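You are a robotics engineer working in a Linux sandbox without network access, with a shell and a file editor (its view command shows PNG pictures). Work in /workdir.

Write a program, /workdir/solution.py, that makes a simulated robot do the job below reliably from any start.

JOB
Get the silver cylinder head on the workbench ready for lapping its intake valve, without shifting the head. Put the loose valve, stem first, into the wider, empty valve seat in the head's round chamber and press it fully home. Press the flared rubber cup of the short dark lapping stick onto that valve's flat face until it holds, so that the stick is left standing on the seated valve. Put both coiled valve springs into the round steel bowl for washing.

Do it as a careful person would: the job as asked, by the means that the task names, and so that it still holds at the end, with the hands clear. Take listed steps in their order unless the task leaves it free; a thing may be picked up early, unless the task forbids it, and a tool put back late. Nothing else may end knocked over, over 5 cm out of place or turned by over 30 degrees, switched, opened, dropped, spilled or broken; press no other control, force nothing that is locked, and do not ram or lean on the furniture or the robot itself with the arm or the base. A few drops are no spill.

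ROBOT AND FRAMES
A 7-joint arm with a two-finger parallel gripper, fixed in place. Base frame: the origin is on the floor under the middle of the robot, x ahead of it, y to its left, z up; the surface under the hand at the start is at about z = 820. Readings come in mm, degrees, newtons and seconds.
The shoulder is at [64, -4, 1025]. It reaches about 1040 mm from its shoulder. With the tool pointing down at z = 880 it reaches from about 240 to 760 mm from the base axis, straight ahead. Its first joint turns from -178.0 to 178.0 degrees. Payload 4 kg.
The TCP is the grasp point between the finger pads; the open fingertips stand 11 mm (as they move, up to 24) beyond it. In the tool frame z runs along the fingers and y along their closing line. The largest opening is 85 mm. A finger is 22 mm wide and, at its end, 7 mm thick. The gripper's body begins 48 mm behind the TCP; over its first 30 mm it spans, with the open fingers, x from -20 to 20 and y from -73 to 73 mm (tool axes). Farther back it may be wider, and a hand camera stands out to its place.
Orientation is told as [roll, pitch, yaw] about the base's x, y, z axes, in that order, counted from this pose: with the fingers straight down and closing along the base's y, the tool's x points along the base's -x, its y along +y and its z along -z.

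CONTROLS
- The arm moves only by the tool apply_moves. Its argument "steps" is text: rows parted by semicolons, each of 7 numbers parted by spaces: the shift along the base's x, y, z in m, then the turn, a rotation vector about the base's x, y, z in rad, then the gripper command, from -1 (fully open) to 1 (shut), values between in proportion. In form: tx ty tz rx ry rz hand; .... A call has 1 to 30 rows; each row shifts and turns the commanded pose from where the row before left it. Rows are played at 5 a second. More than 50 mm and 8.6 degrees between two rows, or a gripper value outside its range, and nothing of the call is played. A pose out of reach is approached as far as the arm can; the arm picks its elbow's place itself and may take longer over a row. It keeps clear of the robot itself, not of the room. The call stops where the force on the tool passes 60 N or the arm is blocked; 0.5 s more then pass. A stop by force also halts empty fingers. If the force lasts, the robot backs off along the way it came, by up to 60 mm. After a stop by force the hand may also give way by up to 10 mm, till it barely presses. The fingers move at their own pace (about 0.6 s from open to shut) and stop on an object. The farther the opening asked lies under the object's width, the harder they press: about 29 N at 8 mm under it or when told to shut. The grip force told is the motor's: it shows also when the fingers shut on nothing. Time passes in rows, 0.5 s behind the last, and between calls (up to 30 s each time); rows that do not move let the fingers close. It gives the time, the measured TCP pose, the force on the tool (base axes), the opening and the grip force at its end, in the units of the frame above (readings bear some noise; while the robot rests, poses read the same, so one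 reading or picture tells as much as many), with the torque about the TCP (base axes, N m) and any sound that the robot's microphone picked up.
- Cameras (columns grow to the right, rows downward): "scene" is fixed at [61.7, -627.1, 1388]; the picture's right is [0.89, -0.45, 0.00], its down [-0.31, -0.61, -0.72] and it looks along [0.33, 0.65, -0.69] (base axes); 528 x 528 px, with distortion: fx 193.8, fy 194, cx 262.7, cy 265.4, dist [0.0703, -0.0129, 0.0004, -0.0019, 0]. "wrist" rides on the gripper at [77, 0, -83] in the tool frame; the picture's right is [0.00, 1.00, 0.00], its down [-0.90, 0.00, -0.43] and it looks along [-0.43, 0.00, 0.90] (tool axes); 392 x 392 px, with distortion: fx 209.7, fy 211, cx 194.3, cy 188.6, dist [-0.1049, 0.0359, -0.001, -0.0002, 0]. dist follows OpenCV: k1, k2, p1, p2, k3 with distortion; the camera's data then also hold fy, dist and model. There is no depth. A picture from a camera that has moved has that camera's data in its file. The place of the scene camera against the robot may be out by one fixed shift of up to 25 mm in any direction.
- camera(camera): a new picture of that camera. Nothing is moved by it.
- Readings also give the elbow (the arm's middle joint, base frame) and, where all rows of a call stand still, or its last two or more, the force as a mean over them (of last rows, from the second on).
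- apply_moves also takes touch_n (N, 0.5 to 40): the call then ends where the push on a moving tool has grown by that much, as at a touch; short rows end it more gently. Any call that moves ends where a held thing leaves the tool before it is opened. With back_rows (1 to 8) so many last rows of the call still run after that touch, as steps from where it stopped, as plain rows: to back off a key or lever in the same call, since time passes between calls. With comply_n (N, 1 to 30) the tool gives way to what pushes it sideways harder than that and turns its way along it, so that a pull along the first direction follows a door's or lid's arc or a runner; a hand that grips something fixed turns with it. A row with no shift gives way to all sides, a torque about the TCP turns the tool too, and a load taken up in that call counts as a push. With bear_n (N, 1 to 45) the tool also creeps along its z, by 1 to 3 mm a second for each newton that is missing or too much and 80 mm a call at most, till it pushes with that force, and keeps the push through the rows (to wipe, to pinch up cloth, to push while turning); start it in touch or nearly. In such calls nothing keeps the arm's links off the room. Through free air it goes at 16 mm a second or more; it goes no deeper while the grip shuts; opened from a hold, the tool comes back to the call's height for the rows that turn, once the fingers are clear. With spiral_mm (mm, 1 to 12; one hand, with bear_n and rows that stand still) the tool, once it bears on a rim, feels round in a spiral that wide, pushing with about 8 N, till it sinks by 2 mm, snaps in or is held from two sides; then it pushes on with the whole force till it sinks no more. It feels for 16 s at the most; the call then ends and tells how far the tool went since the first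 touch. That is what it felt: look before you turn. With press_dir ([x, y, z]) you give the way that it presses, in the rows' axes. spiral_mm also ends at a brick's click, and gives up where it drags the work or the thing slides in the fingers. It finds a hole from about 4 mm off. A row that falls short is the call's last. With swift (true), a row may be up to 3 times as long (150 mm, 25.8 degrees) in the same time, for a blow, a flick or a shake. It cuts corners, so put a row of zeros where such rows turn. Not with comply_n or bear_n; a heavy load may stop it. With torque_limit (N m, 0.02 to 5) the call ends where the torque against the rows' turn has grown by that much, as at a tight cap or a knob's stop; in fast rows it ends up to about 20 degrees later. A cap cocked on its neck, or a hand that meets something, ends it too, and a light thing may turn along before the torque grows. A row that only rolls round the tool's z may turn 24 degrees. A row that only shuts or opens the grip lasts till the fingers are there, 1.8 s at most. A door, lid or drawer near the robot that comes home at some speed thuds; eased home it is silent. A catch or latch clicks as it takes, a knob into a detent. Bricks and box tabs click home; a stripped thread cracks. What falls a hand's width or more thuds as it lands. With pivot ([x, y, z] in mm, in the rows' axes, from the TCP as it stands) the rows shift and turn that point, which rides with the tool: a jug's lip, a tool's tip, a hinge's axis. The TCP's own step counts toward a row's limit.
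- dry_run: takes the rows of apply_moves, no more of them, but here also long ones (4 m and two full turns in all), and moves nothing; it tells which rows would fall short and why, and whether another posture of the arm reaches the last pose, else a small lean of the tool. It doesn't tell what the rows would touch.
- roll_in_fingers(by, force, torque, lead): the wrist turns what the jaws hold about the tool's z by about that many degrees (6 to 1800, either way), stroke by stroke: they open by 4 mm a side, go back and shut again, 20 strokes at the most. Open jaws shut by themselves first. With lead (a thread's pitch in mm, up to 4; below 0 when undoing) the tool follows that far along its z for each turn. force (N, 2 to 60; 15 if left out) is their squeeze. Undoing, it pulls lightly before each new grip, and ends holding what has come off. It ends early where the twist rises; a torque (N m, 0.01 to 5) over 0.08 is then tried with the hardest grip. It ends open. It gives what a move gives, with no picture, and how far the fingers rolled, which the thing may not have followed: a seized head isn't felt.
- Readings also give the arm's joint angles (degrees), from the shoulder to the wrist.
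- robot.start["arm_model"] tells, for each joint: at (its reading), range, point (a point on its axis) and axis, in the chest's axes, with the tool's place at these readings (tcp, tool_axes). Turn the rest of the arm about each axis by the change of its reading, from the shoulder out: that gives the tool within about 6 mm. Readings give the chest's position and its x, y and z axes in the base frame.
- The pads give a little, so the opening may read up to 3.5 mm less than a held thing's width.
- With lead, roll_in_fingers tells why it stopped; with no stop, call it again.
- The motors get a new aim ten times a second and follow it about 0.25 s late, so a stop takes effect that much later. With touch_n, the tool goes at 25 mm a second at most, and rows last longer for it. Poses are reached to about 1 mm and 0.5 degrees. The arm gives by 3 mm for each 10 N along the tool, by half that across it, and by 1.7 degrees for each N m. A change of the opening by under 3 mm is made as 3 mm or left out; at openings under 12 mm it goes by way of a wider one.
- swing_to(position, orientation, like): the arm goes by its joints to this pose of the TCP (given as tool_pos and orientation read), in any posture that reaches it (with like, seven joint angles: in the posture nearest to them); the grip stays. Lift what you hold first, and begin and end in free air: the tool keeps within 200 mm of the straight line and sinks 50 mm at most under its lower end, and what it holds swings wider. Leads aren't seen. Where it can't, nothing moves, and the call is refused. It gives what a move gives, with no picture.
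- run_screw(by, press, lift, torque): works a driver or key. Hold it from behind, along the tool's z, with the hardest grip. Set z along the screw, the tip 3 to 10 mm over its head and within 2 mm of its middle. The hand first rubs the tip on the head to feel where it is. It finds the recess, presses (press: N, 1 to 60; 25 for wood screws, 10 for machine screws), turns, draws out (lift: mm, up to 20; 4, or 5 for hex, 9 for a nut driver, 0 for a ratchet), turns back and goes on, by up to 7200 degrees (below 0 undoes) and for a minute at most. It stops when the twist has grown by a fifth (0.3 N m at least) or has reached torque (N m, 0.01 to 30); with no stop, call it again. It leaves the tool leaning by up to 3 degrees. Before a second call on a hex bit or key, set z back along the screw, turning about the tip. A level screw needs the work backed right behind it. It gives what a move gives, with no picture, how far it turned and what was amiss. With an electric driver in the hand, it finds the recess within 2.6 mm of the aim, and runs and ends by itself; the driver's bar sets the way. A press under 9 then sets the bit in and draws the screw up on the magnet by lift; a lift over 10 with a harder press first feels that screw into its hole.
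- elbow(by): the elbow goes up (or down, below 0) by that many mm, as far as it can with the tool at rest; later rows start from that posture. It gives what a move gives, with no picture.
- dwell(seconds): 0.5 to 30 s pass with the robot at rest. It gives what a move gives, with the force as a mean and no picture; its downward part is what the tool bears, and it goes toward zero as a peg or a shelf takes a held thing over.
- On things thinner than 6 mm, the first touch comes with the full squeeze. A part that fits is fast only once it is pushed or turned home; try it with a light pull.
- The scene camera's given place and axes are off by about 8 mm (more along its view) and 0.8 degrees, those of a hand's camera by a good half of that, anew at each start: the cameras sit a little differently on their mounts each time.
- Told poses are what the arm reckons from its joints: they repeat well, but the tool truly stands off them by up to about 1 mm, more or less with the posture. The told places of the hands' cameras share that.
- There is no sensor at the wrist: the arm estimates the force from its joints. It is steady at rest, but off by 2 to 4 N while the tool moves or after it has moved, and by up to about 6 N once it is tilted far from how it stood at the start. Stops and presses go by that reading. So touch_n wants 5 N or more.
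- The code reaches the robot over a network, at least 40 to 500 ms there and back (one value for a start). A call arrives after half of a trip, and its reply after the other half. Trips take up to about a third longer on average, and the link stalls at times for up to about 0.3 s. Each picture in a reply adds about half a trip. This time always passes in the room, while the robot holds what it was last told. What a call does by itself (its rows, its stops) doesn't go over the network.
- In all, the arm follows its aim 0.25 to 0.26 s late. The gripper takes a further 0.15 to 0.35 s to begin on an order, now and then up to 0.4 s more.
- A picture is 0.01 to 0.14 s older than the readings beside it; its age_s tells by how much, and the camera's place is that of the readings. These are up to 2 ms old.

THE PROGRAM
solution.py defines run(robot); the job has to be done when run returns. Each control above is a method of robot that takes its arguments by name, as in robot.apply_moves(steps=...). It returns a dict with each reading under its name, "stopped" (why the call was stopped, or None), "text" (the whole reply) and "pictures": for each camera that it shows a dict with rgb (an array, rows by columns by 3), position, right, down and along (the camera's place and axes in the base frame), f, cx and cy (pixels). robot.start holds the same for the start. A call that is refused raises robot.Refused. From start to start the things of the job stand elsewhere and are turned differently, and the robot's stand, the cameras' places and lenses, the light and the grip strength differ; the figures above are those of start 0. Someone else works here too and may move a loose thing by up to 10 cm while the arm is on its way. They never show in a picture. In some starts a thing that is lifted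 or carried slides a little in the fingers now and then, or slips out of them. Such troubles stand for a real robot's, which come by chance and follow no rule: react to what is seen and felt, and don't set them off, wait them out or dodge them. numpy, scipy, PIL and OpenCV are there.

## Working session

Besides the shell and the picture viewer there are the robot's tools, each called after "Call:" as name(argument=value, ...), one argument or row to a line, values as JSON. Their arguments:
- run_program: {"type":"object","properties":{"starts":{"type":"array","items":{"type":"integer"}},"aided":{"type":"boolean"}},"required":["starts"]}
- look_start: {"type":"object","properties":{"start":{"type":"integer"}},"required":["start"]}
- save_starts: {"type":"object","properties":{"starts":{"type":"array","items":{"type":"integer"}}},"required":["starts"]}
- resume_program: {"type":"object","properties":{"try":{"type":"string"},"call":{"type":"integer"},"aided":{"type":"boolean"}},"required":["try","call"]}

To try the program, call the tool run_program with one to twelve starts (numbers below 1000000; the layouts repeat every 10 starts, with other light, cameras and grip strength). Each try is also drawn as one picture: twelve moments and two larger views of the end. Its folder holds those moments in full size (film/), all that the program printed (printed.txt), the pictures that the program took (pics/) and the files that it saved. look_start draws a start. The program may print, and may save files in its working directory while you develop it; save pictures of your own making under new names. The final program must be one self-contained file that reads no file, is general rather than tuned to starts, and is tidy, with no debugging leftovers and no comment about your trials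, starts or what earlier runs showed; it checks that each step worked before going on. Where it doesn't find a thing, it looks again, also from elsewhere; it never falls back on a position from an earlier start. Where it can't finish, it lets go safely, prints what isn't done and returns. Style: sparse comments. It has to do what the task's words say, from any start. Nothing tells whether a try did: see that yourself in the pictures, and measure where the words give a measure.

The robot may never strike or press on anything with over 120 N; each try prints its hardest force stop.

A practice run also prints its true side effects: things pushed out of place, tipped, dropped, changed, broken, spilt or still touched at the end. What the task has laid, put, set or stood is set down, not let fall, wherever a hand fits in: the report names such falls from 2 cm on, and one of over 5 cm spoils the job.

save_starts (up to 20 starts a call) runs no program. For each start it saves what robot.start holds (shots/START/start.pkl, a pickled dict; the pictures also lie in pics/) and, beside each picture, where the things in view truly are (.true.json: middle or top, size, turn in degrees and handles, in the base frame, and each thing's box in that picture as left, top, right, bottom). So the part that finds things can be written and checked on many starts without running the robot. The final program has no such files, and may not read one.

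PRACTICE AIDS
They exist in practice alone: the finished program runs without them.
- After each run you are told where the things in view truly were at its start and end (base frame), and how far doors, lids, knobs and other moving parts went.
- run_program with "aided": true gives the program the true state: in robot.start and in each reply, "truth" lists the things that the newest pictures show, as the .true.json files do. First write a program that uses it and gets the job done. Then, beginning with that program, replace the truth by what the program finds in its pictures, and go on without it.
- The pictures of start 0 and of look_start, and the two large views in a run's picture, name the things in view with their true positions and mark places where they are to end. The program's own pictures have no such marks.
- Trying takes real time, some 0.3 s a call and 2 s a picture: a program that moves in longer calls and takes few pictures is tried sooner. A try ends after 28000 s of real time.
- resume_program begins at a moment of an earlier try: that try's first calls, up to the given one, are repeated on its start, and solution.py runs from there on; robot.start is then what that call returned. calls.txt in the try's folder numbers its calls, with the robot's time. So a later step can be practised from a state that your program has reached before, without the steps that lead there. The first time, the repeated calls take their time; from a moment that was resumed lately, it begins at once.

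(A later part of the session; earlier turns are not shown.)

```bash
cd /workdir && cat dev/p3_motion.py
```

```text
# ---------------------------------------------------------------- motion

class Bench:
    """What is known of the things that the hand has to keep clear of."""

    def __init__(self, scene_camera):
        self.z, self.scene_camera = BENCH_Z, np.array(scene_camera, float)
        self.head = self.bowl = self.tray = None
        self.parts = []

    def note(self, kind, parts, around, radius):
        """Replaces what was known of such parts around a place."""
        self.parts = [p for p in self.parts if p.kind != kind or apart(p.middle, around) > radius] + parts

    def in_bowl(self, place):
        return self.bowl is not None and apart(place, self.bowl) < 62

    def outside_tray(self, P):
        return box_distance(to_local(self.tray, P)[..., :2], (-89, -49), (89, 49)) - 31

    def in_tray(self, place):
        return self.tray is not None and self.outside_tray(np.r_[place[:2], self.z]) < -10

    def floor_at(self, place):
        return self.z + (4 if self.in_bowl(place) else 2 if self.in_tray(place) else 0)

    def outside_head(self, P):
        q = to_local(self.head, P)
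        return np.min([prism_distance(q, HEAD_PLAN, -2)] + [box_distance(q, *box) for box in HEAD_STUDS], 0) - 2

    def beside_known(self, P):
        """Which points of the bench lie under or beside the head, the bowl or the tray."""
        beside = self.outside_head(P) < 40
        if self.bowl is not None:
            beside |= np.hypot(*(P - self.bowl[:3]).T[:2]) < 100
        if self.tray is not None:
            beside |= self.outside_tray(P) < 25
        return beside

    def nooks(self):
        """Places at the feet of the head, the bowl and the tray, which are hidden from most sides."""
        sides = [(self.head, [(0, -85, 0), (110, 0, 0), (0, 105, 0), (-90, 0, 0)]),
                 (self.bowl, 80 * heading(np.arange(0, 360, 90))),
                 (self.tray, [(0, -85, 0), (125, 0, 0), (0, 85, 0), (-125, 0, 0), (-70, 0, 0), (70, 0, 0)])]
        return [place for pose, places in sides if pose is not None for place in to_base(pose, places)]

    def clearance(self, P, but=None):
        """The least distance of the points from all that stands on the bench, as far as it is under 65."""
        gaps = [np.linalg.norm(P - self.scene_camera, axis=1) - 120]
        P = P[P[:, 2] < self.z + HEAD_HEIGHT + 65]
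        low, high = P.min(0, initial=1e4), P.max(0, initial=-1e4)

        def near(place, size):
            return place is not None and box_distance(place[:3], low, high) < size + 65

        if near(self.head, 140):
            gaps.append(self.outside_head(P))
        if near(self.bowl, 90):
            out = np.hypot(*(P - self.bowl[:3]).T[:2])
            gaps.append(line_distance(np.c_[out, P[:, 2] - self.z], (59, 4), (69, BOWL_HEIGHT - 3)) - 4)
        if near(self.tray, 150):
            gaps.append(line_distance(np.c_[self.outside_tray(P), P[:, 2] - self.z], (-17, 2), (-5, TRAY_HEIGHT - 3)) - 3)
        gaps += [part.body.distance(*part.pose(), P) for part in self.parts if part is not but and near(part.middle, 40)]
        return float(min(gap.min(initial=65) for gap in gaps))


class Arm:
    """Moves the hand, keeps its readings and notices when a held part is lost."""

    def __init__(self, robot, bench):
        self.robot, self.bench, self.held, self.opening = robot, bench, None, 85.0
        self.take(robot.start)
        self.camera = Camera(robot.start["pictures"]["wrist"], self.p, self.R)

    def take(self, reply):
        self.p = np.array(reply["tool_pos"], float)
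        self.R = Rot.from_euler("xyz", reply["orientation"], degrees=True).as_matrix() @ DOWN
        self.gap, self.stopped, self.text = reply["finger_gap"], reply["stopped"], reply["text"]
        self.joints, self.elbow = np.array(reply["joint angles"], float), reply["elbow"]
        if self.held and (self.gap < 2.5 or "left the tool" in self.text):
            kind, self.held = self.held.part.kind, None
            raise Dropped(kind)

    def rows(self, path, step, angle=8.0):
        rows, p0, R0 = [], self.p, self.R
        for p, R in path:
            w = Rot.from_matrix(R @ R0.T).as_rotvec()
            n = int(max(np.linalg.norm(p - p0) / step, np.degrees(np.linalg.norm(w)) / angle)) + 1
            rows += [np.r_[(p - p0) / 1000, w] / n] * n
            p0, R0 = p, R
        return rows

    def steps(self, rows):
        return ";".join(" ".join(f"{v:.6f}" for v in (*row, 1 - self.opening / 42.5)) for row in rows)

    def play(self, rows, **options):
        for i in range(0, len(rows), 30):
            self.take(self.robot.apply_moves(steps=self.steps(rows[i:i + 30]), **options))
            if self.stopped:
                break

    def follow(self, path, step=45.0):
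        self.play(self.rows(path, min(step, 30) if self.held else step) + [STILL] * 2)
        if self.stopped or np.linalg.norm(self.p - path[-1][0]) > 25:
            raise Stuck("the arm did not get where it was sent")

    def shift(self, by, step=20.0):
        self.follow([(self.p + by, self.R)], step)

    def settle(self, p, R, tolerance=0.4):
        for _ in range(3):
            self.follow([(p, R)], 15)
            if np.linalg.norm(self.p - p) < tolerance:
                break

    def feel(self, p, R, force, step):
        """Moves toward p till the hand touches something; tells whether it did."""
        self.play(self.rows([(p, R)], step), touch_n=force)
        return bool(self.stopped)

    def sink(self, depth):
        """Goes down in short steps, gentler than a stop by force; tells whether it got all the way."""
        aim, count = self.p[2], int(np.ceil(depth / 2.1))
        for _ in range(count):
            aim -= depth / count
            self.play([np.r_[0, 0, -depth / count / 1000, 0, 0, 0], STILL])
            if self.stopped or self.p[2] > aim + 1.1:
                return False
        return True

    def press(self, force):
        self.play([STILL] * 6, bear_n=force, press_dir=[0, 0, -1])

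    def grip(self, opening):
        self.held, self.opening = None, opening
        self.play([STILL] * 4)

    def cramped(self):
        return np.abs(self.joints[::2]).max() > 145 or self.joints[5] < -25 or self.elbow[2] < SHOULDER[2] + 50

    def unwind(self):
        """Rises and takes up a posture high over the bench that leaves every joint room."""
        top, roll = self.bench.z + 290, self.joints[6]
        heights = np.arange(self.p[2] + 25, top - 30, 25)
        turns = np.linspace(0, np.clip(roll, -150, 150) - roll, len(heights) + 1)[1:]
        self.play(self.rows([within_reach(np.r_[self.p[:2], z], turn(Z, a) @ self.R) for z, a in zip(heights, turns)], 30))
        if self.p[2] < top - 90:
            return
        for angle in (np.clip(bearing(self.p - SHOULDER), -40, 40), 0.0):
            p = np.r_[SHOULDER[:2], top] + 460 * heading(angle)
            orientation = Rot.from_matrix(tool_axes(angle + 180, -18) @ DOWN.T).as_euler("xyz", degrees=True)
            with contextlib.suppress(self.robot.Refused):
                self.take(self.robot.swing_to(position=p.tolist(), orientation=orientation.tolist(),
                                              like=[float(angle), 30, 0, 80, 0, 70, 0]))
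                return

    def points(self, p, R, opening=None):
        """Points of the hand and of what it holds, at a pose."""
        if opening is None and self.held:
            return p + np.r_[hand_points(round(self.gap)), self.held.points()] @ R.T
        return p + hand_points(round(self.opening if opening is None else opening)) @ R.T

    def fits(self, p, R, opening, but=None):
        return reachable(p, R) and self.bench.clearance(self.points(p, R, opening), but) > 2

    def route(self, p, R):
        """The lowest way to a pose that stays well over everything."""
        least = self.bench.z + (LOW if self.held or apart(p, self.p) < 130 else HIGH)
        for height in least + np.arange(0, 300, 20):
            path = transit(np.r_[self.p[:2], max(self.p[2], height)], self.R, np.r_[p[:2], max(p[2], height)], R)
            path = [within_reach(*pose) for pose in path]
            swept = (self.points(*pose) for pose in path)
            if all(P[:, 2].min() > least and self.bench.clearance(P) > 16 for P in swept):
                return path + [(p, R)]
        return None

    def plan(self, options):
        """The route to the first option that the arm can follow, and that option: a list of poses."""
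        if self.cramped():
            self.unwind()
        near = (o for o in options if all(reachable(*pose) for pose in o))
        for poses in itertools.islice(near, 20):
            path = self.route(*poses[0])
            if path:
                reply = self.robot.dry_run(steps=self.steps(self.rows(path + poses[1:], 1000, 180)))
                if "would fall short" not in reply["text"]:
                    return path, poses
        return None, None

    def take_route(self, path):
        """Follows a route, feeling its way down where things may stand; tells whether it got to the end."""
        self.follow(path[:-1])
        p, R = path[-1]
        blocked = p[2] < min(self.p[2], self.bench.z + HIGH) - 35 and self.feel(p, R, 12, 15)
        self.follow([path[-2 if blocked else -1]])
        return not blocked

    def travel(self, options):
        """Goes to the first pose of the first possible option and returns that option."""
        path, poses = self.plan(options)
        if path is None or not self.take_route(path):
            raise Stuck("no clear way there")
        return poses

    def visit(self, p, R, room=16):
        """Goes to a pose if it leaves that much room and can be reached; tells whether it did."""
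        path = self.bench.clearance(self.points(p, R)) > room and self.plan([[(p, R)]])[0]
        return bool(path) and self.take_route(path)

    def view(self):
        return View(self.robot.camera(camera="wrist")["pictures"]["wrist"], self.p, self.R, self.gap, self.camera)

    def aim(self, target, height, spin, lean):
        """The pose at a height over the bench from which the camera sees the target, above the fingers in its picture."""
        R, (place, axes) = tool_axes(easy_yaw(target) + spin, lean), self.camera.mount()
        ray, beside = R @ axes @ [0, -0.35 if self.held else -0.1, 1], target - R @ place
        return beside + ray * (self.bench.z + height - beside[2]) / ray[2], R

    def look(self, target, stands, count):
        """Pictures of a place from the first few possible stands: (height, spin, lean)."""
        if not self.held:
            self.opening = 85.0
        return list(itertools.islice((self.view() for stand in stands if self.visit(*self.aim(target, *stand))), count))
```

```bash
cd /workdir && sed -n 1,420p dev/p4_job.py
```

```text
# ---------------------------------------------------------------- the job

SWEEPS = [(460, -18, (40, 13, -14, -41)), (560, -42, (-45, -20, 5, 30, 55)), (380, -12, (75, 45, 15, -15, -45, -70))]
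HEAD_STANDS = [(210, 0, -25), (140, 0, -40), (160, -80, -20), (160, 80, -20), (170, 0, 0), (160, 40, -45), (160, -40, -45)]
PART_STANDS = [(225, 35, -42), (225, -50, -10), (225, -35, -42), (225, 50, -10), (225, 0, -25), (225, 20, -55),
               (225, -20, -55), (225, 90, -10), (225, -90, -10), (220, 0, 0), (220, 80, -45), (220, -80, -45)]
SEAT_STANDS = [(175, 0, -22), (175, 40, -25), (175, -40, -25), (200, 0, -35)]
SIDE_STANDS = [(185, 35, -55), (185, -35, -55), (185, 0, -55), (225, 60, -50), (225, -60, -50)]
TOP_STANDS = [(225, 0, -18), (225, 40, -25), (225, -40, -25), (225, 90, -18), (225, -90, -18), (225, 0, -5)]


class Job:
    def __init__(self, robot):
        self.robot = robot
        self.bench = Bench(robot.start["pictures"]["scene"]["position"])
        self.arm = Arm(robot, self.bench)
        self.overview, self.last_seen, self.setbacks = [], {}, 0
        self.fitted = []  # points of the parts that are in place on the head
        self.checked = []  # possible parts that have been inspected
        self.failed = []  # places where the part being fetched was not got hold of
        self.blocked = []  # tool poses that did not lead to a grip

    # finding things

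    def sweep(self, radius, lean, bearings):
        """Pictures from an arc high over the bench."""
        middle = np.r_[SHOULDER[:2], self.bench.z + 290]
        return [self.arm.view() for angle in bearings
                if self.arm.visit(middle + radius * heading(angle), tool_axes(angle + 180, lean), 60)]

    def find_head(self):
        bench = self.bench
        self.arm.unwind()
        for sweep, rise in itertools.product(SWEEPS, (0, 35, -35)):
            if rise == 0:
                views = self.sweep(*sweep)
                self.overview += views
            fits = [head_in(view, BENCH_Z + HEAD_HEIGHT + rise, range(0, 360, 4)) for view in views]
            pose, share = max(fits, key=lambda fit: fit[1], default=(None, 0))
            if share > 0.45:
                bench.head = pose
                close, sides = self.arm.look(pose[:3], HEAD_STANDS, 5), self.arm.look(pose[:3], SIDE_STANDS, 2)
                if self.calibrate(self.overview + close + sides):
                    self.overview += close[:1] + sides
                    self.find_tray(self.overview)
                    bench.bowl = next(iter(self.rough_bowls(self.overview)), None)
                    return True
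                bench.head = None
        return False

    def calibrate(self, views):
        """Fits the head's pose and the camera's mount together to where each view has the head."""
        bench, camera = self.bench, self.arm.camera
        camera.fix, marks = np.zeros(6), []
        for view in views:
            pose, share = head_in(view, bench.head[2], bench.head[3] + np.array([-3, 0, 3]), bench.head)
            if share > 0.45:
                marks.append((view, flat_outline(HEAD, pose, view)[0]))
        if len(marks) < 4:
            return False

        def misfit(x):
            camera.fix = x[4:]
            errors = [(flat_outline(HEAD, x[:4], view)[0] - uv)[view.shows(uv)].ravel() for view, uv in marks]
            return np.r_[np.arcsinh(np.concatenate(errors)) / 6, (x / sigma)[4:]]

        sigma = np.array([20, 20, 15, 10, 5, 5, 10, 0.5, 0.5, 0.5])
        fit = optimize.least_squares(misfit, np.r_[bench.head, np.zeros(6)], x_scale=sigma)
        good = np.median(np.abs(fit.fun)) < 0.2
        camera.fix = fit.x[4:] * good
        if good:
            bench.head, bench.z = fit.x[:4], fit.x[2] - HEAD_HEIGHT
        return good

    def refit_head(self, views):
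        """The head's pose as it appears from where the hand now is."""
        pose, share = fit_flat(HEAD, self.bench.head, (2, 2, 0.5, 0.5), views)
        return pose if share > 0.4 else self.bench.head

    def find_tray(self, views, near=None):
        found = [(score, view, pose) for view in views
                 for score, pose in find_flat(TRAY, self.bench.z + TRAY_HEIGHT, view, range(0, 180, 4), 2.0, 1, near)]
        score, view, pose = max(found, key=lambda f: f[0], default=(0, None, None))
        if score > 0.52:
            self.bench.tray = fit_flat(TRAY, pose, (10, 10, 0.01, 5), [view])[0]

    def rough_bowls(self, views, least=0.42, near=None):
        z, poses = self.bench.z + BOWL_HEIGHT, []
        found = [f for view in views for f in find_flat(BOWL_RIM, z, view.steel(), [0], 2.0, 2, near)]
        for score, pose in sorted(found, key=lambda f: -f[0]):
            if score > least and all(apart(pose, other) > 60 for other in poses):
                poses.append(pose)
        return poses

    def bowl_places(self):
        if self.bench.bowl is not None:
            yield self.bench.bowl
        for sweep in SWEEPS:
            yield from self.rough_bowls(self.sweep(*sweep))[:3]

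    def bowl_in(self, view, near):
        """The bowl's pose from a picture that looks into it, or None."""
        bench = self.bench
        for _, pose in find_flat(BOWL_FLOOR, bench.z + 4, view, [0], 2.0, 2, near):
            pose, share = fit_flat(BOWL_FLOOR, pose, (5, 5, 0.01, 0.01), [view])
            pose[2] = bench.z + BOWL_HEIGHT
            rim = contrast(view.steel(), *flat_outline(BOWL_RIM, pose, view), 3 * view.scale(pose[:3]))
            if share > 0.4 and (rim is None or rim[0] > 0.15):
                return pose
        return None

    def look_into_bowl(self):
        """Finds the bowl anew and returns the springs in it."""
        bench = self.bench
        for guess in self.bowl_places():
            for _ in range(2):
                views = self.clear_views(self.arm.look(np.r_[guess[:2], bench.z + 30], self.varied(TOP_STANDS), 2))
                pose = next((p for p in (self.bowl_in(v, guess) for v in views[::-1]) if p is not None), None)
                if pose is not None and apart(pose, guess) < 30:
                    springs = [p for p in self.candidates("spring", views, pose) if p.score > 0 and apart(p.middle, pose) < 62]
                    bench.bowl = pose
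                    bench.note("spring", springs, pose, 160)
                    return springs
                guess = next(iter(self.rough_bowls(views)), None) if pose is None else pose
                if guess is None:
                    break
                bench.bowl = guess
        raise Stuck("the bowl is not to be found")

    def clear_views(self, views):
        """Copies of the views, in blue light, with the head and the held part left out."""
        views = [view.blue() for view in views]
        for view in views:
            for solid in HEAD_SOLIDS:
                view.hide(to_base(self.bench.head, solid))
            if self.arm.held:
                view.hide(view.p + self.arm.held.points() @ view.R.T)
        return views

    def plausible(self, place):
        return 260 < apart(place, SHOULDER) < 950 and apart(place, self.bench.head) < 560

    def candidates(self, kind, views, near=None):
        """Possible parts of a kind in the views, the likeliest first."""
        bench, rough = self.bench, []
        for rest, view in itertools.product((r for r in RESTS if r.kind == kind), views):
            for pose in rough_poses(rest, view, bench.z + 1, near):
                part = Part(rest, pose[[0, 1, 3]], bench.floor_at(pose))
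                if self.plausible(pose) and part.rate([view]) > -0.3 and part.fit([view]) > -0.15:
                    part.score += part.rate(views)
                    rough.append(part)
        parts = distinct(rough, lambda a, b: a.rest is b.rest and apart(a.at(0), b.at(0)) < 6)[:10]
        for part in parts:
            part.score = part.fit(views) - 0.08 * max(self.failures(part) - 1, 0)
        return distinct(parts, lambda a, b: line_distance(a.middle, b.at(0), b.at(b.body.length)) < 16)

    def openness(self, place, stand):
        """How well the line of sight from a stand to a place clears the head and the rims."""
        bench, (p, R) = self.bench, self.arm.aim(place, *stand)
        ray = p + R @ self.arm.camera.place - place
        line = place + np.outer(bench.z - place[2] + np.array([TRAY_HEIGHT, BOWL_HEIGHT, HEAD_HEIGHT]), ray / ray[2])
        return min(bench.outside_head(line[2]), 50) + 2 * min(bench.clearance(line[:2]), 20)

    def varied(self, stands):
        """The stands, beginning with other ones after each setback."""
        first = 2 * self.setbacks % 6
        return stands[first:] + stands[:first]

    def inspect(self, kind, place, again=True):
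        """Looks closely at a place; returns the parts of a kind there that are still to be fetched."""
        bench, place = self.bench, np.r_[place[:2], self.bench.z + 20]
        stands = self.varied(sorted(PART_STANDS, key=lambda stand: -self.openness(place, stand)))
        views = self.clear_views(self.arm.look(place, stands, 2))
        if bench.tray is None or apart(place, bench.tray) < 200:
            self.find_tray(views, place)
        parts = [part for part in self.candidates(kind, views, place) if part.score > 0][:2 if kind == "spring" else 1]
        bench.note(kind, parts, place, 120 if kind == "spring" else np.inf)
        parts = [part for part in parts if self.wanted(part)]
        if again and parts and apart(parts[0].middle, place) > 70:
            return self.inspect(kind, parts[0].middle, False)
        return parts

    def failures(self, part):
        return sum(apart(part.middle, place) < 8 for place in self.failed)

    def wanted(self, part):
        return part.kind != "spring" or not self.bench.in_bowl(part.middle)

    def follow_up(self, kind, views):
        """Inspects the likeliest places that wide views show, each of them once."""
        parts = [part for part in self.candidates(kind, self.clear_views(views)) if part.score > -0.15 and self.wanted(part)
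                 and not any(other.kind == kind and apart(other.middle, part.middle) < 15 for other in self.checked)]
        for part in parts[:2]:
            self.checked.append(part)
            yield self.inspect(kind, part.middle)

    def turned_up(self, kind, changes):
        """Inspects the parts that are new in the overview; one that is plainly new counts even if it looks unusual."""
        parts = self.candidates(kind, self.clear_views(view.only_changed() for view in changes))
        for part in parts:
            part.score += part.newness(changes)
        for part in distinct([p for p in parts if p.score > 0.3 and self.wanted(p)], lambda a, b: apart(a.middle, b.middle) < 60)[:2]:
            yield self.inspect(kind, part.middle)
            if part.newness(changes) > 0.65:
                self.bench.note(kind, [part], part.middle, 15)
                yield [part]

    def on_head(self, kind, changes):
        bench = self.bench
        views = [copy.copy(view) for view in changes if view.shows(view.project(bench.head[None, :3]))]
        for view, part in itertools.product(views, self.fitted):
            view.hide(part)
        parts = perched(kind, views, bench.head) if len(views) > 1 else []
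        bench.note(kind, parts, bench.head, 100)
        return parts

    def searches(self, kind):
        """What ever wider searches turn up: where it last was, where the overview has changed, and all over."""
        if kind in self.last_seen:
            yield self.inspect(kind, self.last_seen[kind])
            changes = [self.arm.view().since(old, self.bench.head[2]) for old in self.overview if self.arm.visit(old.p, old.R)]
            yield from self.turned_up(kind, changes)
            yield self.on_head(kind, changes)
        yield from self.follow_up(kind, self.overview)
        for place in sorted(self.bench.nooks(), key=lambda p: apart(p, self.last_seen.get(kind, self.bench.head)))[:8]:
            yield self.inspect(kind, place)
        for sweep in SWEEPS:
            yield from self.follow_up(kind, self.sweep(*sweep))

    def find(self, kind):
        parts = next(filter(None, self.searches(kind)), None)
        if parts is None:
            raise Stuck(f"the {kind} is not to be found")
        return parts

    def bare_places(self, near):
        """Places within easy reach that the overview shows as bare wood, well away from unknown things; the best first."""
        bench = self.bench
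        cells = corners(range(80, 880, 5), range(-760, 760, 5), (bench.z,))
        pixels = [(view, view.project(cells)) for view in self.overview]
        seen = np.array([view.shows(uv) for view, uv in pixels])
        tint = np.array([view.tint(uv) for view, uv in pixels])
        usual = np.median(tint[seen & (bench.outside_head(cells) < 200)], 0)
        wood = (seen & (np.linalg.norm(tint - usual, axis=-1) < 0.1)).any(0)
        bare, safe = (5 * ndimage.distance_transform_edt(free.reshape(160, -1)).ravel()
                      for free in (wood, wood | bench.beside_known(cells)))
        merit = 1.5 * np.minimum(bare, 70) + np.minimum(safe, 130) - np.linalg.norm(2 * cells - near - bench.head[:3], axis=1) / 20
        easy = (cells[:, :2] % 40 == 0).all(1) & (np.abs(np.hypot(*(cells - SHOULDER).T[:2]) - 520) < 125)
        return cells[easy][np.argsort(-merit[easy])[:16]]

    # taking and leaving things

    def tried(self, p, R):
        """The extra cost of a tool pose like those that have not led to a grip."""
        return 25 * sum(apart(p, q) < 30 and np.trace(R @ S.T) > 2.4 for q, S in self.blocked)

    def grasps(self, part):
        """The ways to grip a part that leave room for the hand, the best first: (poses, hold, opening)."""
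        bench, rated = self.bench, []
        for (cost, hold), slack in itertools.product(holds(part), (20, 13, 8)):
            point, R, opening = part.at(hold.s), hold.R, hold.width + slack
            height, slope = point[2] - part.floor, abs(R[2, 0]) + 1e-6
            depth = max(0.8 * height, height - 2.5) - (opening / 2 + 7.5) * abs(R[2, 1])
            if depth < (0.8 if hold.serves else 2.2):
                continue
            inset = min(11, depth / 2 / slope)
            cover = min(11.7, (depth - inset * slope) / -R[2, 2])
            p = point - R @ [np.sign(R[2, 0]) * (inset - 11) + hold.aside, 0, fingertip(hold.width) - cover]
            room = min(bench.clearance(self.arm.points(p + rise * Z, R, opening), part) for rise in (0, 15, 35, 55))
            if room > 1.5:
                cost += abs(wrap(yaw_of(R) - easy_yaw(point))) / 40 - min(room, 12) - slack / 3
                cost += self.tried(p, R)
                rated.append((cost, ([(p + 50 * Z, R), (p, R)], hold, opening)))
        options = cheapest(rated)
        return [option for i, option in enumerate(options) if not any(option[1] is other[1] for other in options[:i])]

    def way_out(self, part):
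        """The sideways shift that a part needs before it is lifted: none, unless it lies under something."""
        def headroom(shift):
            return min(self.bench.clearance(part.points() + shift + rise * Z, part) for rise in (36, 50, 70))

        if headroom(0) > -2:
            return np.zeros(3)
        return 3 * Z + max(45 * heading(np.arange(0, 360, 30)), key=lambda shift: headroom(shift) + headroom(shift / 2))

    def grasp(self, part):
        """Takes a part up; None if there is no way to grip it, False if the try failed."""
        arm = self.arm
        options = self.grasps(part)
        arm.opening = WIDTHS[part.kind] + 20
        path, poses = arm.plan(option[0] for option in options)
        if path is None:
            return None
        _, hold, opening = next(option for option in options if option[0] is poses)
        self.last_seen[part.kind] = part.middle
        if not arm.take_route(path):
            self.blocked.append(poses[1])
            return False
        before = copy.copy(part)
        if part.floor < self.bench.head[2]:
            if part.fit([arm.view().blue()], (5, 3, 2, 2)) < -0.25 or apart(part.middle, before.middle) > 6:
                part.x = before.x
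                if not self.failures(part):  # it may have been moved; a second inspection settles that
                    return False
        spin = turn(Z, 0 if part.standing else part.x[2] - before.x[2])
        p = part.at(hold.s) + spin @ (poses[1][0] - before.at(hold.s))
        R = spin @ poses[1][1]
        arm.grip(opening)
        arm.settle(p + 45 * Z, R, 0.8)
        if not arm.feel(p + 3 * Z, R, 8, 5):
            arm.settle(p, R, 0.6)
        if arm.p[2] < p[2] + 6:
            arm.grip(0)
            if abs(arm.gap - hold.width) < 3:
                self.bench.parts.remove(part)
                arm.held = Held(part, hold, arm.p, arm.R)
                free, up = arm.p + self.way_out(part), Z if part.rest.pitch > -20 else -part.pose()[1]
                arm.follow([(free, arm.R), (free + 45 * up, arm.R)], 10)
                return True
            arm.grip(opening)
        self.blocked.append((p, R))
        arm.shift(50 * Z)
        return False

    def strokes(self, part, way):
        """Yields (cost, poses) for shut fingers that push a part one way from behind, or drag it from above."""
        arm, body = self.arm, part.body
        spots = [0, 28, body.length - 16] if part.standing else [2, body.length / 2, body.length - 6]
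        for s, spin, lean, roll in itertools.product(spots, range(-120, 121, 30), (0, -25, -45), (0, -25, 25)):
            point, radius = part.at(s), body.radius(s)
            R = tool_axes(easy_yaw(point) + spin, lean) @ turn(X, roll)
            tips = corners((-11, 11), (-7.5, 7.5), (fingertip(0),)) @ R.T
            lowest = tips[tips[:, 2] < tips[:, 2].min() + 1].mean(0)
            behind = point - lowest - way * (radius + ((tips - lowest) @ way).max() + 5)
            behind[2] = max(part.floor + 2, point[2] - 10) - lowest[2]
            starts = [(s / 2 if part.standing else 20 * (radius < 4), behind, 0)]
            if roll == 0 and (s == 0 if part.standing else radius > 5):
                starts.append((25, point - lowest + 4 * way + (2 if part.standing else radius + 2) * Z, 7))
            for cost, p, sink in starts:
                over, stops = p - 60 * R[:, 2], p + np.outer(range(0, 69, 17), way)
                ahead = len(list(itertools.takewhile(lambda q: arm.fits(q, R, 0, part), stops))) - 1
                if ahead > 1 and all(arm.fits(q, R, 0) for q in [*np.linspace(p + sink * Z / 3, over, 4), over + 40 * Z]):
                    cost += abs(spin) / 20 - lean / 5 + abs(roll) / 2.5 - 5 * ahead + self.tried(p - sink * Z, R)
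                    yield (cost - min(self.bench.clearance(arm.points(p, R, 0), part), 8),
                           [(over, R), (p - sink * Z, R), (stops[ahead] - sink * Z, R)])

    def nudge(self, part):
        """Moves a part that cannot be gripped toward free bench; one that stands may topple."""
        arm, bench, rated = self.arm, self.bench, []
        if part.floor > bench.head[2]:
            raise Stuck(f"the {part.kind} lies on the head where it cannot be gripped")
        home = bench.tray[:3] if bench.in_tray(part.middle) else self.bare_places(part.middle)[0]
        for way in heading(np.arange(0, 360, 30)):
            free = [bench.clearance(part.points() + k * way, part) for k in (0, 15, 30, 45, 60)]
            strays = apart(part.middle + 60 * way, home) > max(apart(part.middle, home) - 10, 200)
            if min(free) > min(free[0], 5) - 1 and not (strays and free[0] > 30):
                gain = np.mean(free) / 1.5 + bench.clearance(part.points() + 60 * way + 50 * Z, part) / 3
                gain += 10 * way @ unit(home - part.middle)
                rated += [(cost - gain, poses) for cost, poses in self.strokes(part, way)]
        arm.opening = 0.0
        _, (start, R), (end, _) = arm.travel(cheapest(rated))
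        self.blocked.append((start, R))
        touched = arm.feel(start + 12 * Z, R, 8, 5) or arm.feel(start, R, 6, 1.5)
        if arm.p[2] < start[2] + 10:
            arm.feel(arm.p - 1.5 * touched * Z, R, 10, 1.5)
            arm.feel(arm.p + end - start, R, 12, 5)
        self.last_seen[part.kind] = part.middle + arm.p - start
        arm.shift(-50 * R[:, 2])

    def fetch(self, kind):
        """Finds a part and takes it up; one that rests awkwardly is first moved to a better place."""
        self.failed = []
        for _ in range(10):
            parts = self.find(kind)
            taken = next((result for result in map(self.grasp, parts) if result is not None), None)
            if taken is None:
                self.arm.unwind()
                taken = self.grasp(parts[0])
            if taken is None:
                self.nudge(parts[0])
            elif not taken:
                self.failed.append(self.last_seen[kind])
            elif self.arm.held.serves:
                return
            else:
                self.put_aside()
        raise Stuck(f"the {kind} could not be gripped")

    def resting(self, yaw, middle, floor):
        """The pose in which the held part rests on a floor as it did before."""
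        held = self.arm.held
        R = turn(Z, yaw) @ turn(Y, held.grip_pivot - held.x[3]) @ held.grip_tilt
        top, axis = held.pose()
        p = np.r_[middle[:2], 0] - R @ (top + axis * held.body.length / 2)
        p[2] = floor - (held.points() @ R[2]).min()
        return p, R

    def set_down(self, p, R, opening):
        """Lowers the held part till it touches, lets go and rises."""
        arm = self.arm
        if not arm.feel(p + 8 * Z, R, 7, 5):
            arm.feel(p - 3 * Z, R, 5, 1.2)
        arm.grip(opening)
        arm.shift(70 * Z)

    def put_aside(self):
        """Sets the held part down on bare bench, pointing away from the robot where it can."""
        arm, held, rated = self.arm, self.arm.held, []
        for (rank, place), spin in itertools.product(enumerate(self.bare_places(held.part.middle)), range(-150, 151, 30)):
            p, R = self.resting(easy_yaw(place) + spin, place, self.bench.z)
            top, axis = held.pose()
            room, askew = self.bench.clearance(arm.points(p, R)), wrap(bearing(R @ axis) - bearing(place - SHOULDER))
            regrip = arm.points(p + R @ top + 15 * Z, tool_axes(bearing(R @ axis) + 180, -27), 40)
            cost = abs(spin) / 8 + rank - min(room, 30)
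            if not held.part.standing:
                cost += abs(askew) / 4 - min(self.bench.clearance(regrip), 30)
            if room > 5:
                rated.append((cost, [(p + 40 * Z, R), (p, R)]))
```

```bash
cd /workdir && sed -n 420,900p dev/p4_job.py
```

```text
                rated.append((cost, [(p + 40 * Z, R), (p, R)]))
        pose = arm.travel(cheapest(rated))[1]
        self.last_seen[held.part.kind] = pose[0]
        self.set_down(*pose, arm.gap + 15)

    def line_up(self, spot):
        """Turns the held part upright and measures it against the head's bare top.

        Returns the tool pose that puts its lower end on a spot of the head.
        """
        arm, held, head = self.arm, self.arm.held, self.bench.head
        for _ in range(3):
            steep = held.x[3] > 20
            spins = (-120, 120, -150, 150, -170, 170, -100, 100) if steep else (wrap(yaw_of(arm.R) - easy_yaw(arm.p)), 0, 40, -40)
            options = []
            for spin in spins:
                R = held.upright(easy_yaw(head[:3]) + spin)
                ray = R @ (held.end - arm.camera.mount()[0])
                ahead = unit(ray * [1, 1, 0])
                start = to_base(head, BARE_PATCH) + ray * 25 / min(ray[2], -40) - R @ held.end
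                end = to_base(head, spot) - R @ held.end - (22 if held.part.kind == "valve" else 0) * Z
                body = hand_points(round(arm.gap))
                if self.bench.clearance(end + body[body[:, 2] < -30] @ R.T) > 6:
                    options.append([(start - 14 * ahead, R), (start, R), (start + 14 * ahead, R), (end, R)])
            poses, views = arm.travel(options), []
            for pose in poses[:3]:
                arm.follow([pose])
                views.append(arm.view())
            before = held.x.copy()
            if not held.measure(views):
                raise Stuck(f"the {held.part.kind} does not sit in the fingers as it should")
            if np.abs(held.x - before)[3:].max() < 4:
                break
        R = held.upright(yaw_of(arm.R))
        return to_base(self.refit_head(views), spot) - R @ held.end, R

    # the valve

    def seat_is_filled(self):
        """Compares the intake seat with the face of the exhaust valve beside it."""
        bench = self.bench
        views = self.arm.look(bench.head[:3], SEAT_STANDS, 1)
        if not views:
            raise Stuck("the head cannot be looked at")
        bench.head = self.refit_head(views)
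        disc = np.vstack([r * heading(np.arange(0, 360, 20)) for r in (2, 4, 6, 8)])
        intake, exhaust = (views[0].shade(to_base(bench.head, seat + disc)) for seat in (SEAT, EXHAUST))
        return np.percentile(intake, 25) > 0.7 * np.median(exhaust)

    def find_guide(self, p, R, misses):
        """Pecks at the likeliest spots around p till the stem goes into the valve guide."""
        arm = self.arm
        spots = np.array(list(itertools.product(np.arange(-4, 4.1, 0.2), repeat=2))) @ [X, Y]
        spread = (spots @ R[:, 1] / 0.6) ** 2 + (spots @ np.cross(R[:, 1], Z) / 1.0) ** 2
        catches = np.linalg.norm(spots[:, None] - spots, axis=2) < 0.7
        arm.settle(np.r_[p[:2], arm.p[2]], R, 1.0)
        arm.settle(p + 36 * Z, R)
        if not arm.sink(32):
            return False
        for _ in range(9):
            missed = sum(np.linalg.norm(spots - miss, axis=1) < 0.7 for miss in misses)
            belief = (1 + spread / 4) ** -3 * 0.15 ** missed
            arm.settle(p + spots[np.argmax(catches @ belief)] + 3.5 * Z, R, 0.3)
            misses.append((arm.p - p) * [1, 1, 0])
            if arm.sink(10):
                return True
            arm.shift(2 * Z)
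        return False

    def insert_valve(self):
        arm, misses = self.arm, []
        for _ in range(3):
            p, R = self.line_up(GUIDE)
            if self.find_guide(p, R, misses):
                fingers = arm.p + finger_parts(arm.gap)[0] @ arm.R.T
                arm.sink(fingers[:, 2].min() - self.bench.head[2] - 1.5)
                arm.grip(34)
                arm.shift(-40 * arm.R[:, 2])
                return
            arm.follow([(np.r_[arm.p[:2], p[2] + 55], arm.R)], 10)
        raise Stuck("the stem does not find the valve guide")

    def press_valve(self):
        """Presses on the valve's face with the shut fingers; tells whether it lies at the seat's height."""
        arm, head = self.arm, self.bench.head
        p = to_base(head, SEAT + 2 * Y) + fingertip(0) * Z
        yaws = sorted((head[3], head[3] + 180), key=lambda yaw: abs(wrap(yaw - easy_yaw(p))))
        arm.opening = 0.0
        R = arm.travel([(p + 50 * Z, tool_axes(yaw)), (p, tool_axes(yaw))] for yaw in yaws)[0][1]
        arm.settle(p + 40 * Z, R)
        if not arm.feel(p + 6 * Z, R, 7, 4):
            arm.feel(p - 4 * Z, R, 7, 1.2)
        arm.press(22)
        height = arm.p[2] - p[2]
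        arm.shift(60 * Z)
        return abs(height) < 2.5

    def seat_valve(self):
        if not self.seat_is_filled():
            self.fetch("valve")
            self.insert_valve()
        if not (self.seat_is_filled() and self.press_valve()):
            return False
        self.fitted.append(to_base(self.bench.head, SEAT + 13 * heading(np.arange(0, 360, 30))))
        return True

    # the stick

    def stick_stands(self):
        """Whether, seen from two sides, a line up from the valve is dark all along against the bright head."""
        head, seat = self.bench.head, to_base(self.bench.head, SEAT)
        stick = Part(next(r for r in RESTS if r.kind == "stick" and r.pitch == -90), [*seat[:2], 0], seat[2])
        self.bench.note("stick", [stick], seat, 30)
        lines = seat + corners(range(-4, 5), range(-4, 5), range(3, 52)).reshape(81, -1, 3)
        top = to_base(head, corners(range(-40, 45, 5), range(-40, 45, 5), (0,)))
        shades = [view.shade(lines) / np.percentile(view.shade(top), 75) for view in self.arm.look(stick.middle, SIDE_STANDS, 2)]
        if shades and np.percentile(np.hstack(shades), 85, axis=1).min() < 0.5:
            self.fitted.append(stick.points())
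            return True
        self.bench.parts.remove(stick)
        return False

    def stand_stick(self):
        arm = self.arm
        self.fetch("stick")
        p, R = self.line_up(SEAT)
        arm.settle(np.r_[p[:2], arm.p[2]], R, 1.0)
        for offset, force in ((0, 12), (4, 12), (-4, 12), (0, 20)):
            spot = p + offset * np.cross(R[:, 1], Z)
            arm.settle(spot + 14 * Z, R)
            arm.feel(spot - 6 * Z, R, 8, 2)
            sounds = arm.text
            arm.press(force)
            if "snap" in sounds + arm.text:
                break
        else:
            raise Stuck("the cup does not take hold")
        arm.grip(40)
        arm.shift(60 * Z)
        self.last_seen["stick"] = p
        return self.stick_stands()

    # the springs

    def lower_into_bowl(self):
        arm, bench, opening = self.arm, self.bench, self.arm.gap + 11
        for _ in range(4):
            rated, before = [], bench.bowl
            for out, angle, spin in itertools.product((21, 10, 33), range(0, 360, 30), range(-90, 91, 30)):
                place = before[:3] + out * heading(angle)
                p, R = self.resting(easy_yaw(place) + spin, place, bench.z + 4)
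                room = min(bench.clearance(arm.points(p, R, opening)), bench.clearance(arm.points(p, R)))
                rated.append((abs(out - 21) / 4 + abs(spin) / 30 - min(room, 16), [(p + 78 * Z, R), (p, R)]))
            p, R = arm.travel(cheapest(rated))[1]
            seen = self.rough_bowls(self.clear_views([arm.view()]), 0.15, before)[:1]
            if not any(apart(pose, before) < 8 for pose in seen):
                self.look_into_bowl()
                if apart(bench.bowl, before) > 8:
                    continue
                arm.travel([[(p + 78 * Z, R)]])
            self.set_down(p, R, opening)
            return
        raise Stuck("the bowl is not where it was seen")

    def wash_springs(self):
        for _ in range(2):
            if len(self.look_into_bowl()) >= 2:
                return True
            self.fetch("spring")
            self.lower_into_bowl()
        return len(self.look_into_bowl()) >= 2

    # the whole

    def attempt(self, step, tries):
        """Repeats a step till it has worked, with empty fingers after each try; a slip costs a quarter of a try."""
        self.setbacks = slips = 0
        while self.setbacks + slips / 4 < tries:
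            for action in (step, self.recover):
                try:
                    if action():
                        return True
                except (Stuck, Dropped, self.robot.Refused) as trouble:
                    print(f"{action.__name__}: {trouble}")
                    if isinstance(trouble, Dropped):
                        self.last_seen[trouble.kind] = self.arm.p
                        self.setbacks, slips = self.setbacks - 1, slips + 1
            self.setbacks += 1
        return False

    def recover(self):
        """Empties the hand, onto bare bench or else straight down, and takes it clear."""
        arm = self.arm
        if arm.held:
            with contextlib.suppress(Stuck):
                self.put_aside()
        if arm.held:
            self.last_seen[arm.held.part.kind] = arm.p
            self.set_down(arm.p - (arm.points(arm.p, arm.R)[:, 2].min() - self.bench.z) * Z, arm.R, arm.gap + 15)
        arm.unwind()


def distinct(parts, same):
    """The parts by falling score, without those that repeat a better one."""
    kept = []
    for part in sorted(parts, key=lambda p: -p.score):
        if not any(same(part, other) for other in kept):
            kept.append(part)
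    return kept


def run(robot):
    job = Job(robot)
    head = job.attempt(job.find_head, 2)
    valve = head and job.attempt(job.seat_valve, 4)
    stick = valve and job.attempt(job.stand_stick, 4)
    springs = head and job.attempt(job.wash_springs, 5)
    undone = [what for what, done in (("seating the valve", valve), ("standing the stick on the valve", stick),
                                      ("putting both springs into the bowl", springs)) if not done]
    print("Not done: " + ", ".join(undone) if undone else "All done.")
```

```bash
cd /workdir && cat dev/edit.py && cat dev/trace.py && cat dev/traydrop.py && cat dev/force.py
```

```text
class F:
    def __init__(s,p): s.p='/workdir/dev/'+p; s.s=open(s.p).read()
    def rep(s,a,b):
        assert s.s.count(a)==1,(s.s.count(a),a)
        s.s=s.s.replace(a,b); open(s.p,'w').write(s.s); return s
    def between(s,a,b,new):
        assert s.s.count(a)==1,(s.s.count(a),a)
        i=s.s.index(a); j=s.s.index(b,i+len(a)); s.s=s.s[:i]+new+s.s[j:]; open(s.p,'w').write(s.s); return s
G,V,M,J,T=[F(p) for p in('p1_geometry.py','p2_vision.py','p3_motion.py','p4_job.py','trace.py')]


# ======== development trace (not part of the final program)
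import json as _json, time as _time, pickle as _pickle
np.set_printoptions(precision=2, suppress=True, linewidth=220)
_S = dict(depth=0, truth={}, pics=[], t=0, stack=[], job=None, cpu=_time.process_time())
_NAMES = {'valve': 'intake valve', 'stick': 'lapping stick', 'spring': 'valve spring'}
def _f(v):
    if isinstance(v, Part):
        s = '%s/%s %s %.2f' % (v.kind, 'S' if v.standing else 'L%d' % v.rest.pitch, np.r_[v.middle, wrap(v.x[2])].round(1), v.score)
        ts = _S['truth'].get(_NAMES[v.kind])
        if ts: s += ' err%s' % min((v.middle - t['centre'] for t in ts), key=np.linalg.norm).round(1)
        return '<' + s + '>'
    if isinstance(v, View): return 'V%d' % getattr(v, 'n', -1)
    if isinstance(v, np.ndarray) and v.shape == (3, 3):
        return 'R(%.0f,%.1f)' % (wrap(yaw_of(v)), -np.degrees(np.arctan2(v[2, 0], -v[2, 2])))
    if isinstance(v, (list, tuple)): return '[' + ', '.join(_f(a) for a in v[:3 if v and isinstance(v[0], Part) else 6]) + ']'
    if isinstance(v, (float, np.floating)): return '%.2f' % v
    return str(v)
import builtins as _b
def _say(*a):
    with open('trace.txt', 'a') as f: f.write('%6.1f ' % _S['t'] + ' ' * _S['depth'] + ' '.join(_f(x) for x in a) + '\n')
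def print(*a): _b.print(*a); _say('PRINT', *a)
def _wrapm(cls, name, pre=True, post=None):
    f = getattr(cls, name)
    @functools.wraps(f)
    def g(self, *a, **k):
        if pre: _say(name, *a)
        _S['depth'] += 1; _S['stack'].append(name)
        try: r = f(self, *a, **k)
        finally: _S['depth'] -= 1; _S['stack'].pop()
        if r is not None or post: _say(' =', name, *([] if pre else a), '->', r, *(post(self, *a) if post else ()))
        return r
    setattr(cls, name, g)
_take = Arm.take
def _take2(self, r):
    _S['t'] = r['t']; _S['reply'] = r
    if _S['job']: _S['elbow'] = min(_S.get('elbow', 9999), r['elbow'][2]); _S['roll'] = max(_S.get('roll', 0), *np.abs(r['joint angles'][::2]))
    if _S['job'] and ('heard' in r['text'] or 'reach' in r['text'] or (r['stopped'] and 'as much as was asked' not in r['stopped'])):
        _say('!!', r['tool_pos'], r['ft_force'], r['finger_gap'], [l[:110] for l in r['text'].split('\n') if not l.startswith(('t:', 'tool_pos', 'orient', 'ft_', 'finger', 'gripper_f', 'joint', 'elbow', 'chest', 'truth'))])
    _take(self, r)
Arm.take = _take2
def _view(self):
    r = self.robot.camera(camera='wrist'); pic = r['pictures']['wrist']; cur = {}
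    for t in r.get('truth') or []: cur.setdefault(t['name'], []).append(t)
    _S['truth'].update(cur)
    v = View(pic, self.p, self.R, self.gap, self.camera); v.n = len(_S['pics']) + 1
    _S['pics'].append(dict(n=v.n, tag='/'.join(_S['stack']), p=self.p.tolist(), R=self.R.tolist(), gap=self.gap, t=_S['t'], q=_S['reply']['joint angles'], truth=r.get('truth'), fix=self.camera.fix.tolist(),
        held=None if not self.held else [self.held.part.kind] + self.held.x.tolist(), head=None if self.bench.head is None else self.bench.head.tolist(),
        place=self.camera.place.tolist(), axes=self.camera.axes.tolist(), res=(np.array(pic['position']) - self.p - self.R @ self.camera.place).tolist()))
    _json.dump(_S['pics'], open('log.json', 'w'))
    if v.n > _S.get('limit', 130): raise _Enough
    return v
Arm.view = _view
def _held_err(self, *a):
    job = _S['job']; ts = _S['truth'].get(_NAMES[self.part.kind]); top, axis = self.pose(); v = a[0][-1]
    mid = v.p + v.R @ (top + axis * self.body.length / 2)
    return [self.x] + ([] if not ts else ['err', mid - ts[0]['centre'], 'tilt', ts[0]['tilt'], np.degrees(np.arccos(-(v.R @ axis)[2]))])
for _n in ('find_head', 'seat_valve', 'stand_stick', 'wash_springs', 'fetch', 'nudge', 'inspect', 'on_head', 'grasp', 'put_aside', 'line_up', 'find_guide', 'press_valve', 'lower_into_bowl', 'look_into_bowl'):
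    _wrapm(Job, _n)
_uw = Arm.unwind
def _uw2(self):
    _say('unwind', self.joints, self.elbow, self.p); _uw(self); _say(' unwound', self.joints)
Arm.unwind = _uw2
for _n in ('candidates', 'rough_bowls', 'bowl_in', 'seat_is_filled', 'stick_stands', 'refit_head', 'sweep'):
    _wrapm(Job, _n, False)
_wrapm(Job, 'calibrate', False, lambda s, *a: [s.bench.head, s.arm.camera.fix])
_wrapm(Job, 'find_tray', False, lambda s, *a: [s.bench.tray])
_wrapm(Job, 'set_down', True)
_wrapm(Held, 'measure', False, _held_err)
_wrapm(Part, 'fit', False) if False else None
_wrapm(Arm, 'sink', False, lambda s, *a: [s.p, _S['reply']['ft_force']])
_wrapm(Arm, 'feel', False, lambda s, *a: [s.p, _S['reply']['ft_force']])
_wrapm(Arm, 'press', False, lambda s, *a: [s.p, _S['reply']['ft_force']])
_wrapm(Arm, 'grip', False, lambda s, *a: [s.gap, s.p, s.R])
_hi = Held.__init__
def _hi2(self, part, hold, p, R):
    _hi(self, part, hold, p, R); _say('HOLD s', hold.s, hold.serves, 'roll', np.degrees(np.arcsin(hold.R[2, 1])))
Held.__init__ = _hi2
_wrapm(Job, 'way_out', False)
_tr = Arm.take_route
def _tr2(self, path):
    ok = _tr(self, path)
    if not ok: _say('!! BLOCKED', path[-1][0], path[-1][1])
    return ok
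Arm.take_route = _tr2
_wrapm(Part, 'newness', False, lambda s, *a: [s])
_fit = Part.fit
def _fit2(self, views, *a):
    r = _fit(self, views, *a)
    if _S['stack'][-1] in ('grasp', 'stick_stands'): _say('fit', views, self)
    return r
Part.fit = _fit2
_init = Job.__init__
def _init2(self, robot):
    _init(self, robot); _S['job'] = self
Job.__init__ = _init2
_run = run
class _Enough(BaseException): pass
def run(robot):
    try: _run(robot)
    except _Enough: print('GAVE UP (picture limit)')
    print('cpu', round(_time.process_time() - _S['cpu']), 'pics', len(_S['pics']), 'elbow', _S['elbow'], 'roll', _S['roll'])


# ======== development: springs left at the tray's walls or beside the bowl on purpose, to practise the recovery
_S['limit'] = 130
_lb = Job.lower_into_bowl
def _lb2(self):
    arm, b = self.arm, self.bench
    if 'rng' not in _S: _S['rng'] = np.random.default_rng(int(self.robot.start['pictures']['wrist']['rgb'].astype(np.int64).sum()) + 1); _S['todo'] = ['in', 'in', None, 'in', 'out']
    rng = _S['rng']; where = _S['todo'].pop(0) if _S['todo'] else None
    if not where: return _lb(self)
    opts = []
    for _ in range(20000):
        c = to_base(b.tray, [rng.uniform(-150, 150), rng.uniform(-110, 110), 0]) if where == 'in' or rng.uniform() < 0.5 else b.bowl[:3] + rng.uniform(-110, 110, 3); c[2] = b.z + 10
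        if (b.floor_at(c) == b.z + 2) != (where == 'in') or b.in_bowl(c) or not 12 < b.clearance(c[None]) < 24 or apart(c, SHOULDER) < 300: continue
        R = tool_axes(easy_yaw(c) + rng.uniform(-110, 110), rng.uniform(-50, -15)); top, axis = arm.held.pose()
        if (R @ axis)[2] < -0.8: continue
        for h in range(6, 50, 6):
            p = c - R @ (top + 18 * axis); p[2] += b.z + h - arm.points(p, R)[:, 2].min()
            if all(b.clearance(arm.points(p + k * Z, R, g)) > 3 for k in (0, 20, 40, 60) for g in (None, 46)): opts.append([(p + 50 * Z, R), (p, R)]); break
        if len(opts) > 7: break
    else:
        if not opts:
            c = to_base(b.tray, [rng.choice([-1, 1]) * 85, rng.uniform(-45, 45), 0]); R = arm.held.upright(easy_yaw(c)) if abs(arm.held.x[4]) < 45 else arm.R
            opts = [[(c + 75 * Z, R)] * 2, [(c + 75 * Z, tool_axes(easy_yaw(c), -20))] * 2]
    arm.follow(arm.travel(opts)[1:], 10); arm.held = None; arm.grip(46); _say('FORCED DROP', where, arm.p); arm.shift(80 * Z)
    raise Dropped('spring')
Job.lower_into_bowl = _lb2
Job.seat_valve = Job.stand_stick = lambda self: True


# ======== development: drops made on purpose, to practise the recovery
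_DROPS = dict(valve=1, stick=1, spring=1)
_S['limit'] = 150
_play = Arm.play
def _play2(self, rows, **options):
    if 'rng' not in _S: _S['rng'] = np.random.default_rng(int(self.robot.start['pictures']['wrist']['rgb'].astype(np.int64).sum()) + 1); _S['todo'] = dict(_DROPS)
    kind = self.held and self.held.part.kind
    if kind and _S['todo'].get(kind) and not options and np.linalg.norm(np.array(rows)[:, :3], axis=1).sum() > 0.1:
        _S['todo'][kind] -= 1
        n = int(_S['rng'].uniform(0.05, 1) * len(rows))
        hand = [1.0] * n + [0.0] * 3 + [1.0] * 5
        rows = (list(rows[:n]) + [STILL] * 8)
        for i in range(0, len(rows), 30):
            r = self.robot.apply_moves(steps=';'.join(' '.join('%.6f' % v for v in (*a, h)) for a, h in list(zip(rows, hand))[i:i + 30]))
        _say('FORCED DROP', kind, r['tool_pos'])
        self.take(self.robot.dwell(seconds=1))
        return
    _play(self, rows, **options)
Arm.play = _play2
```

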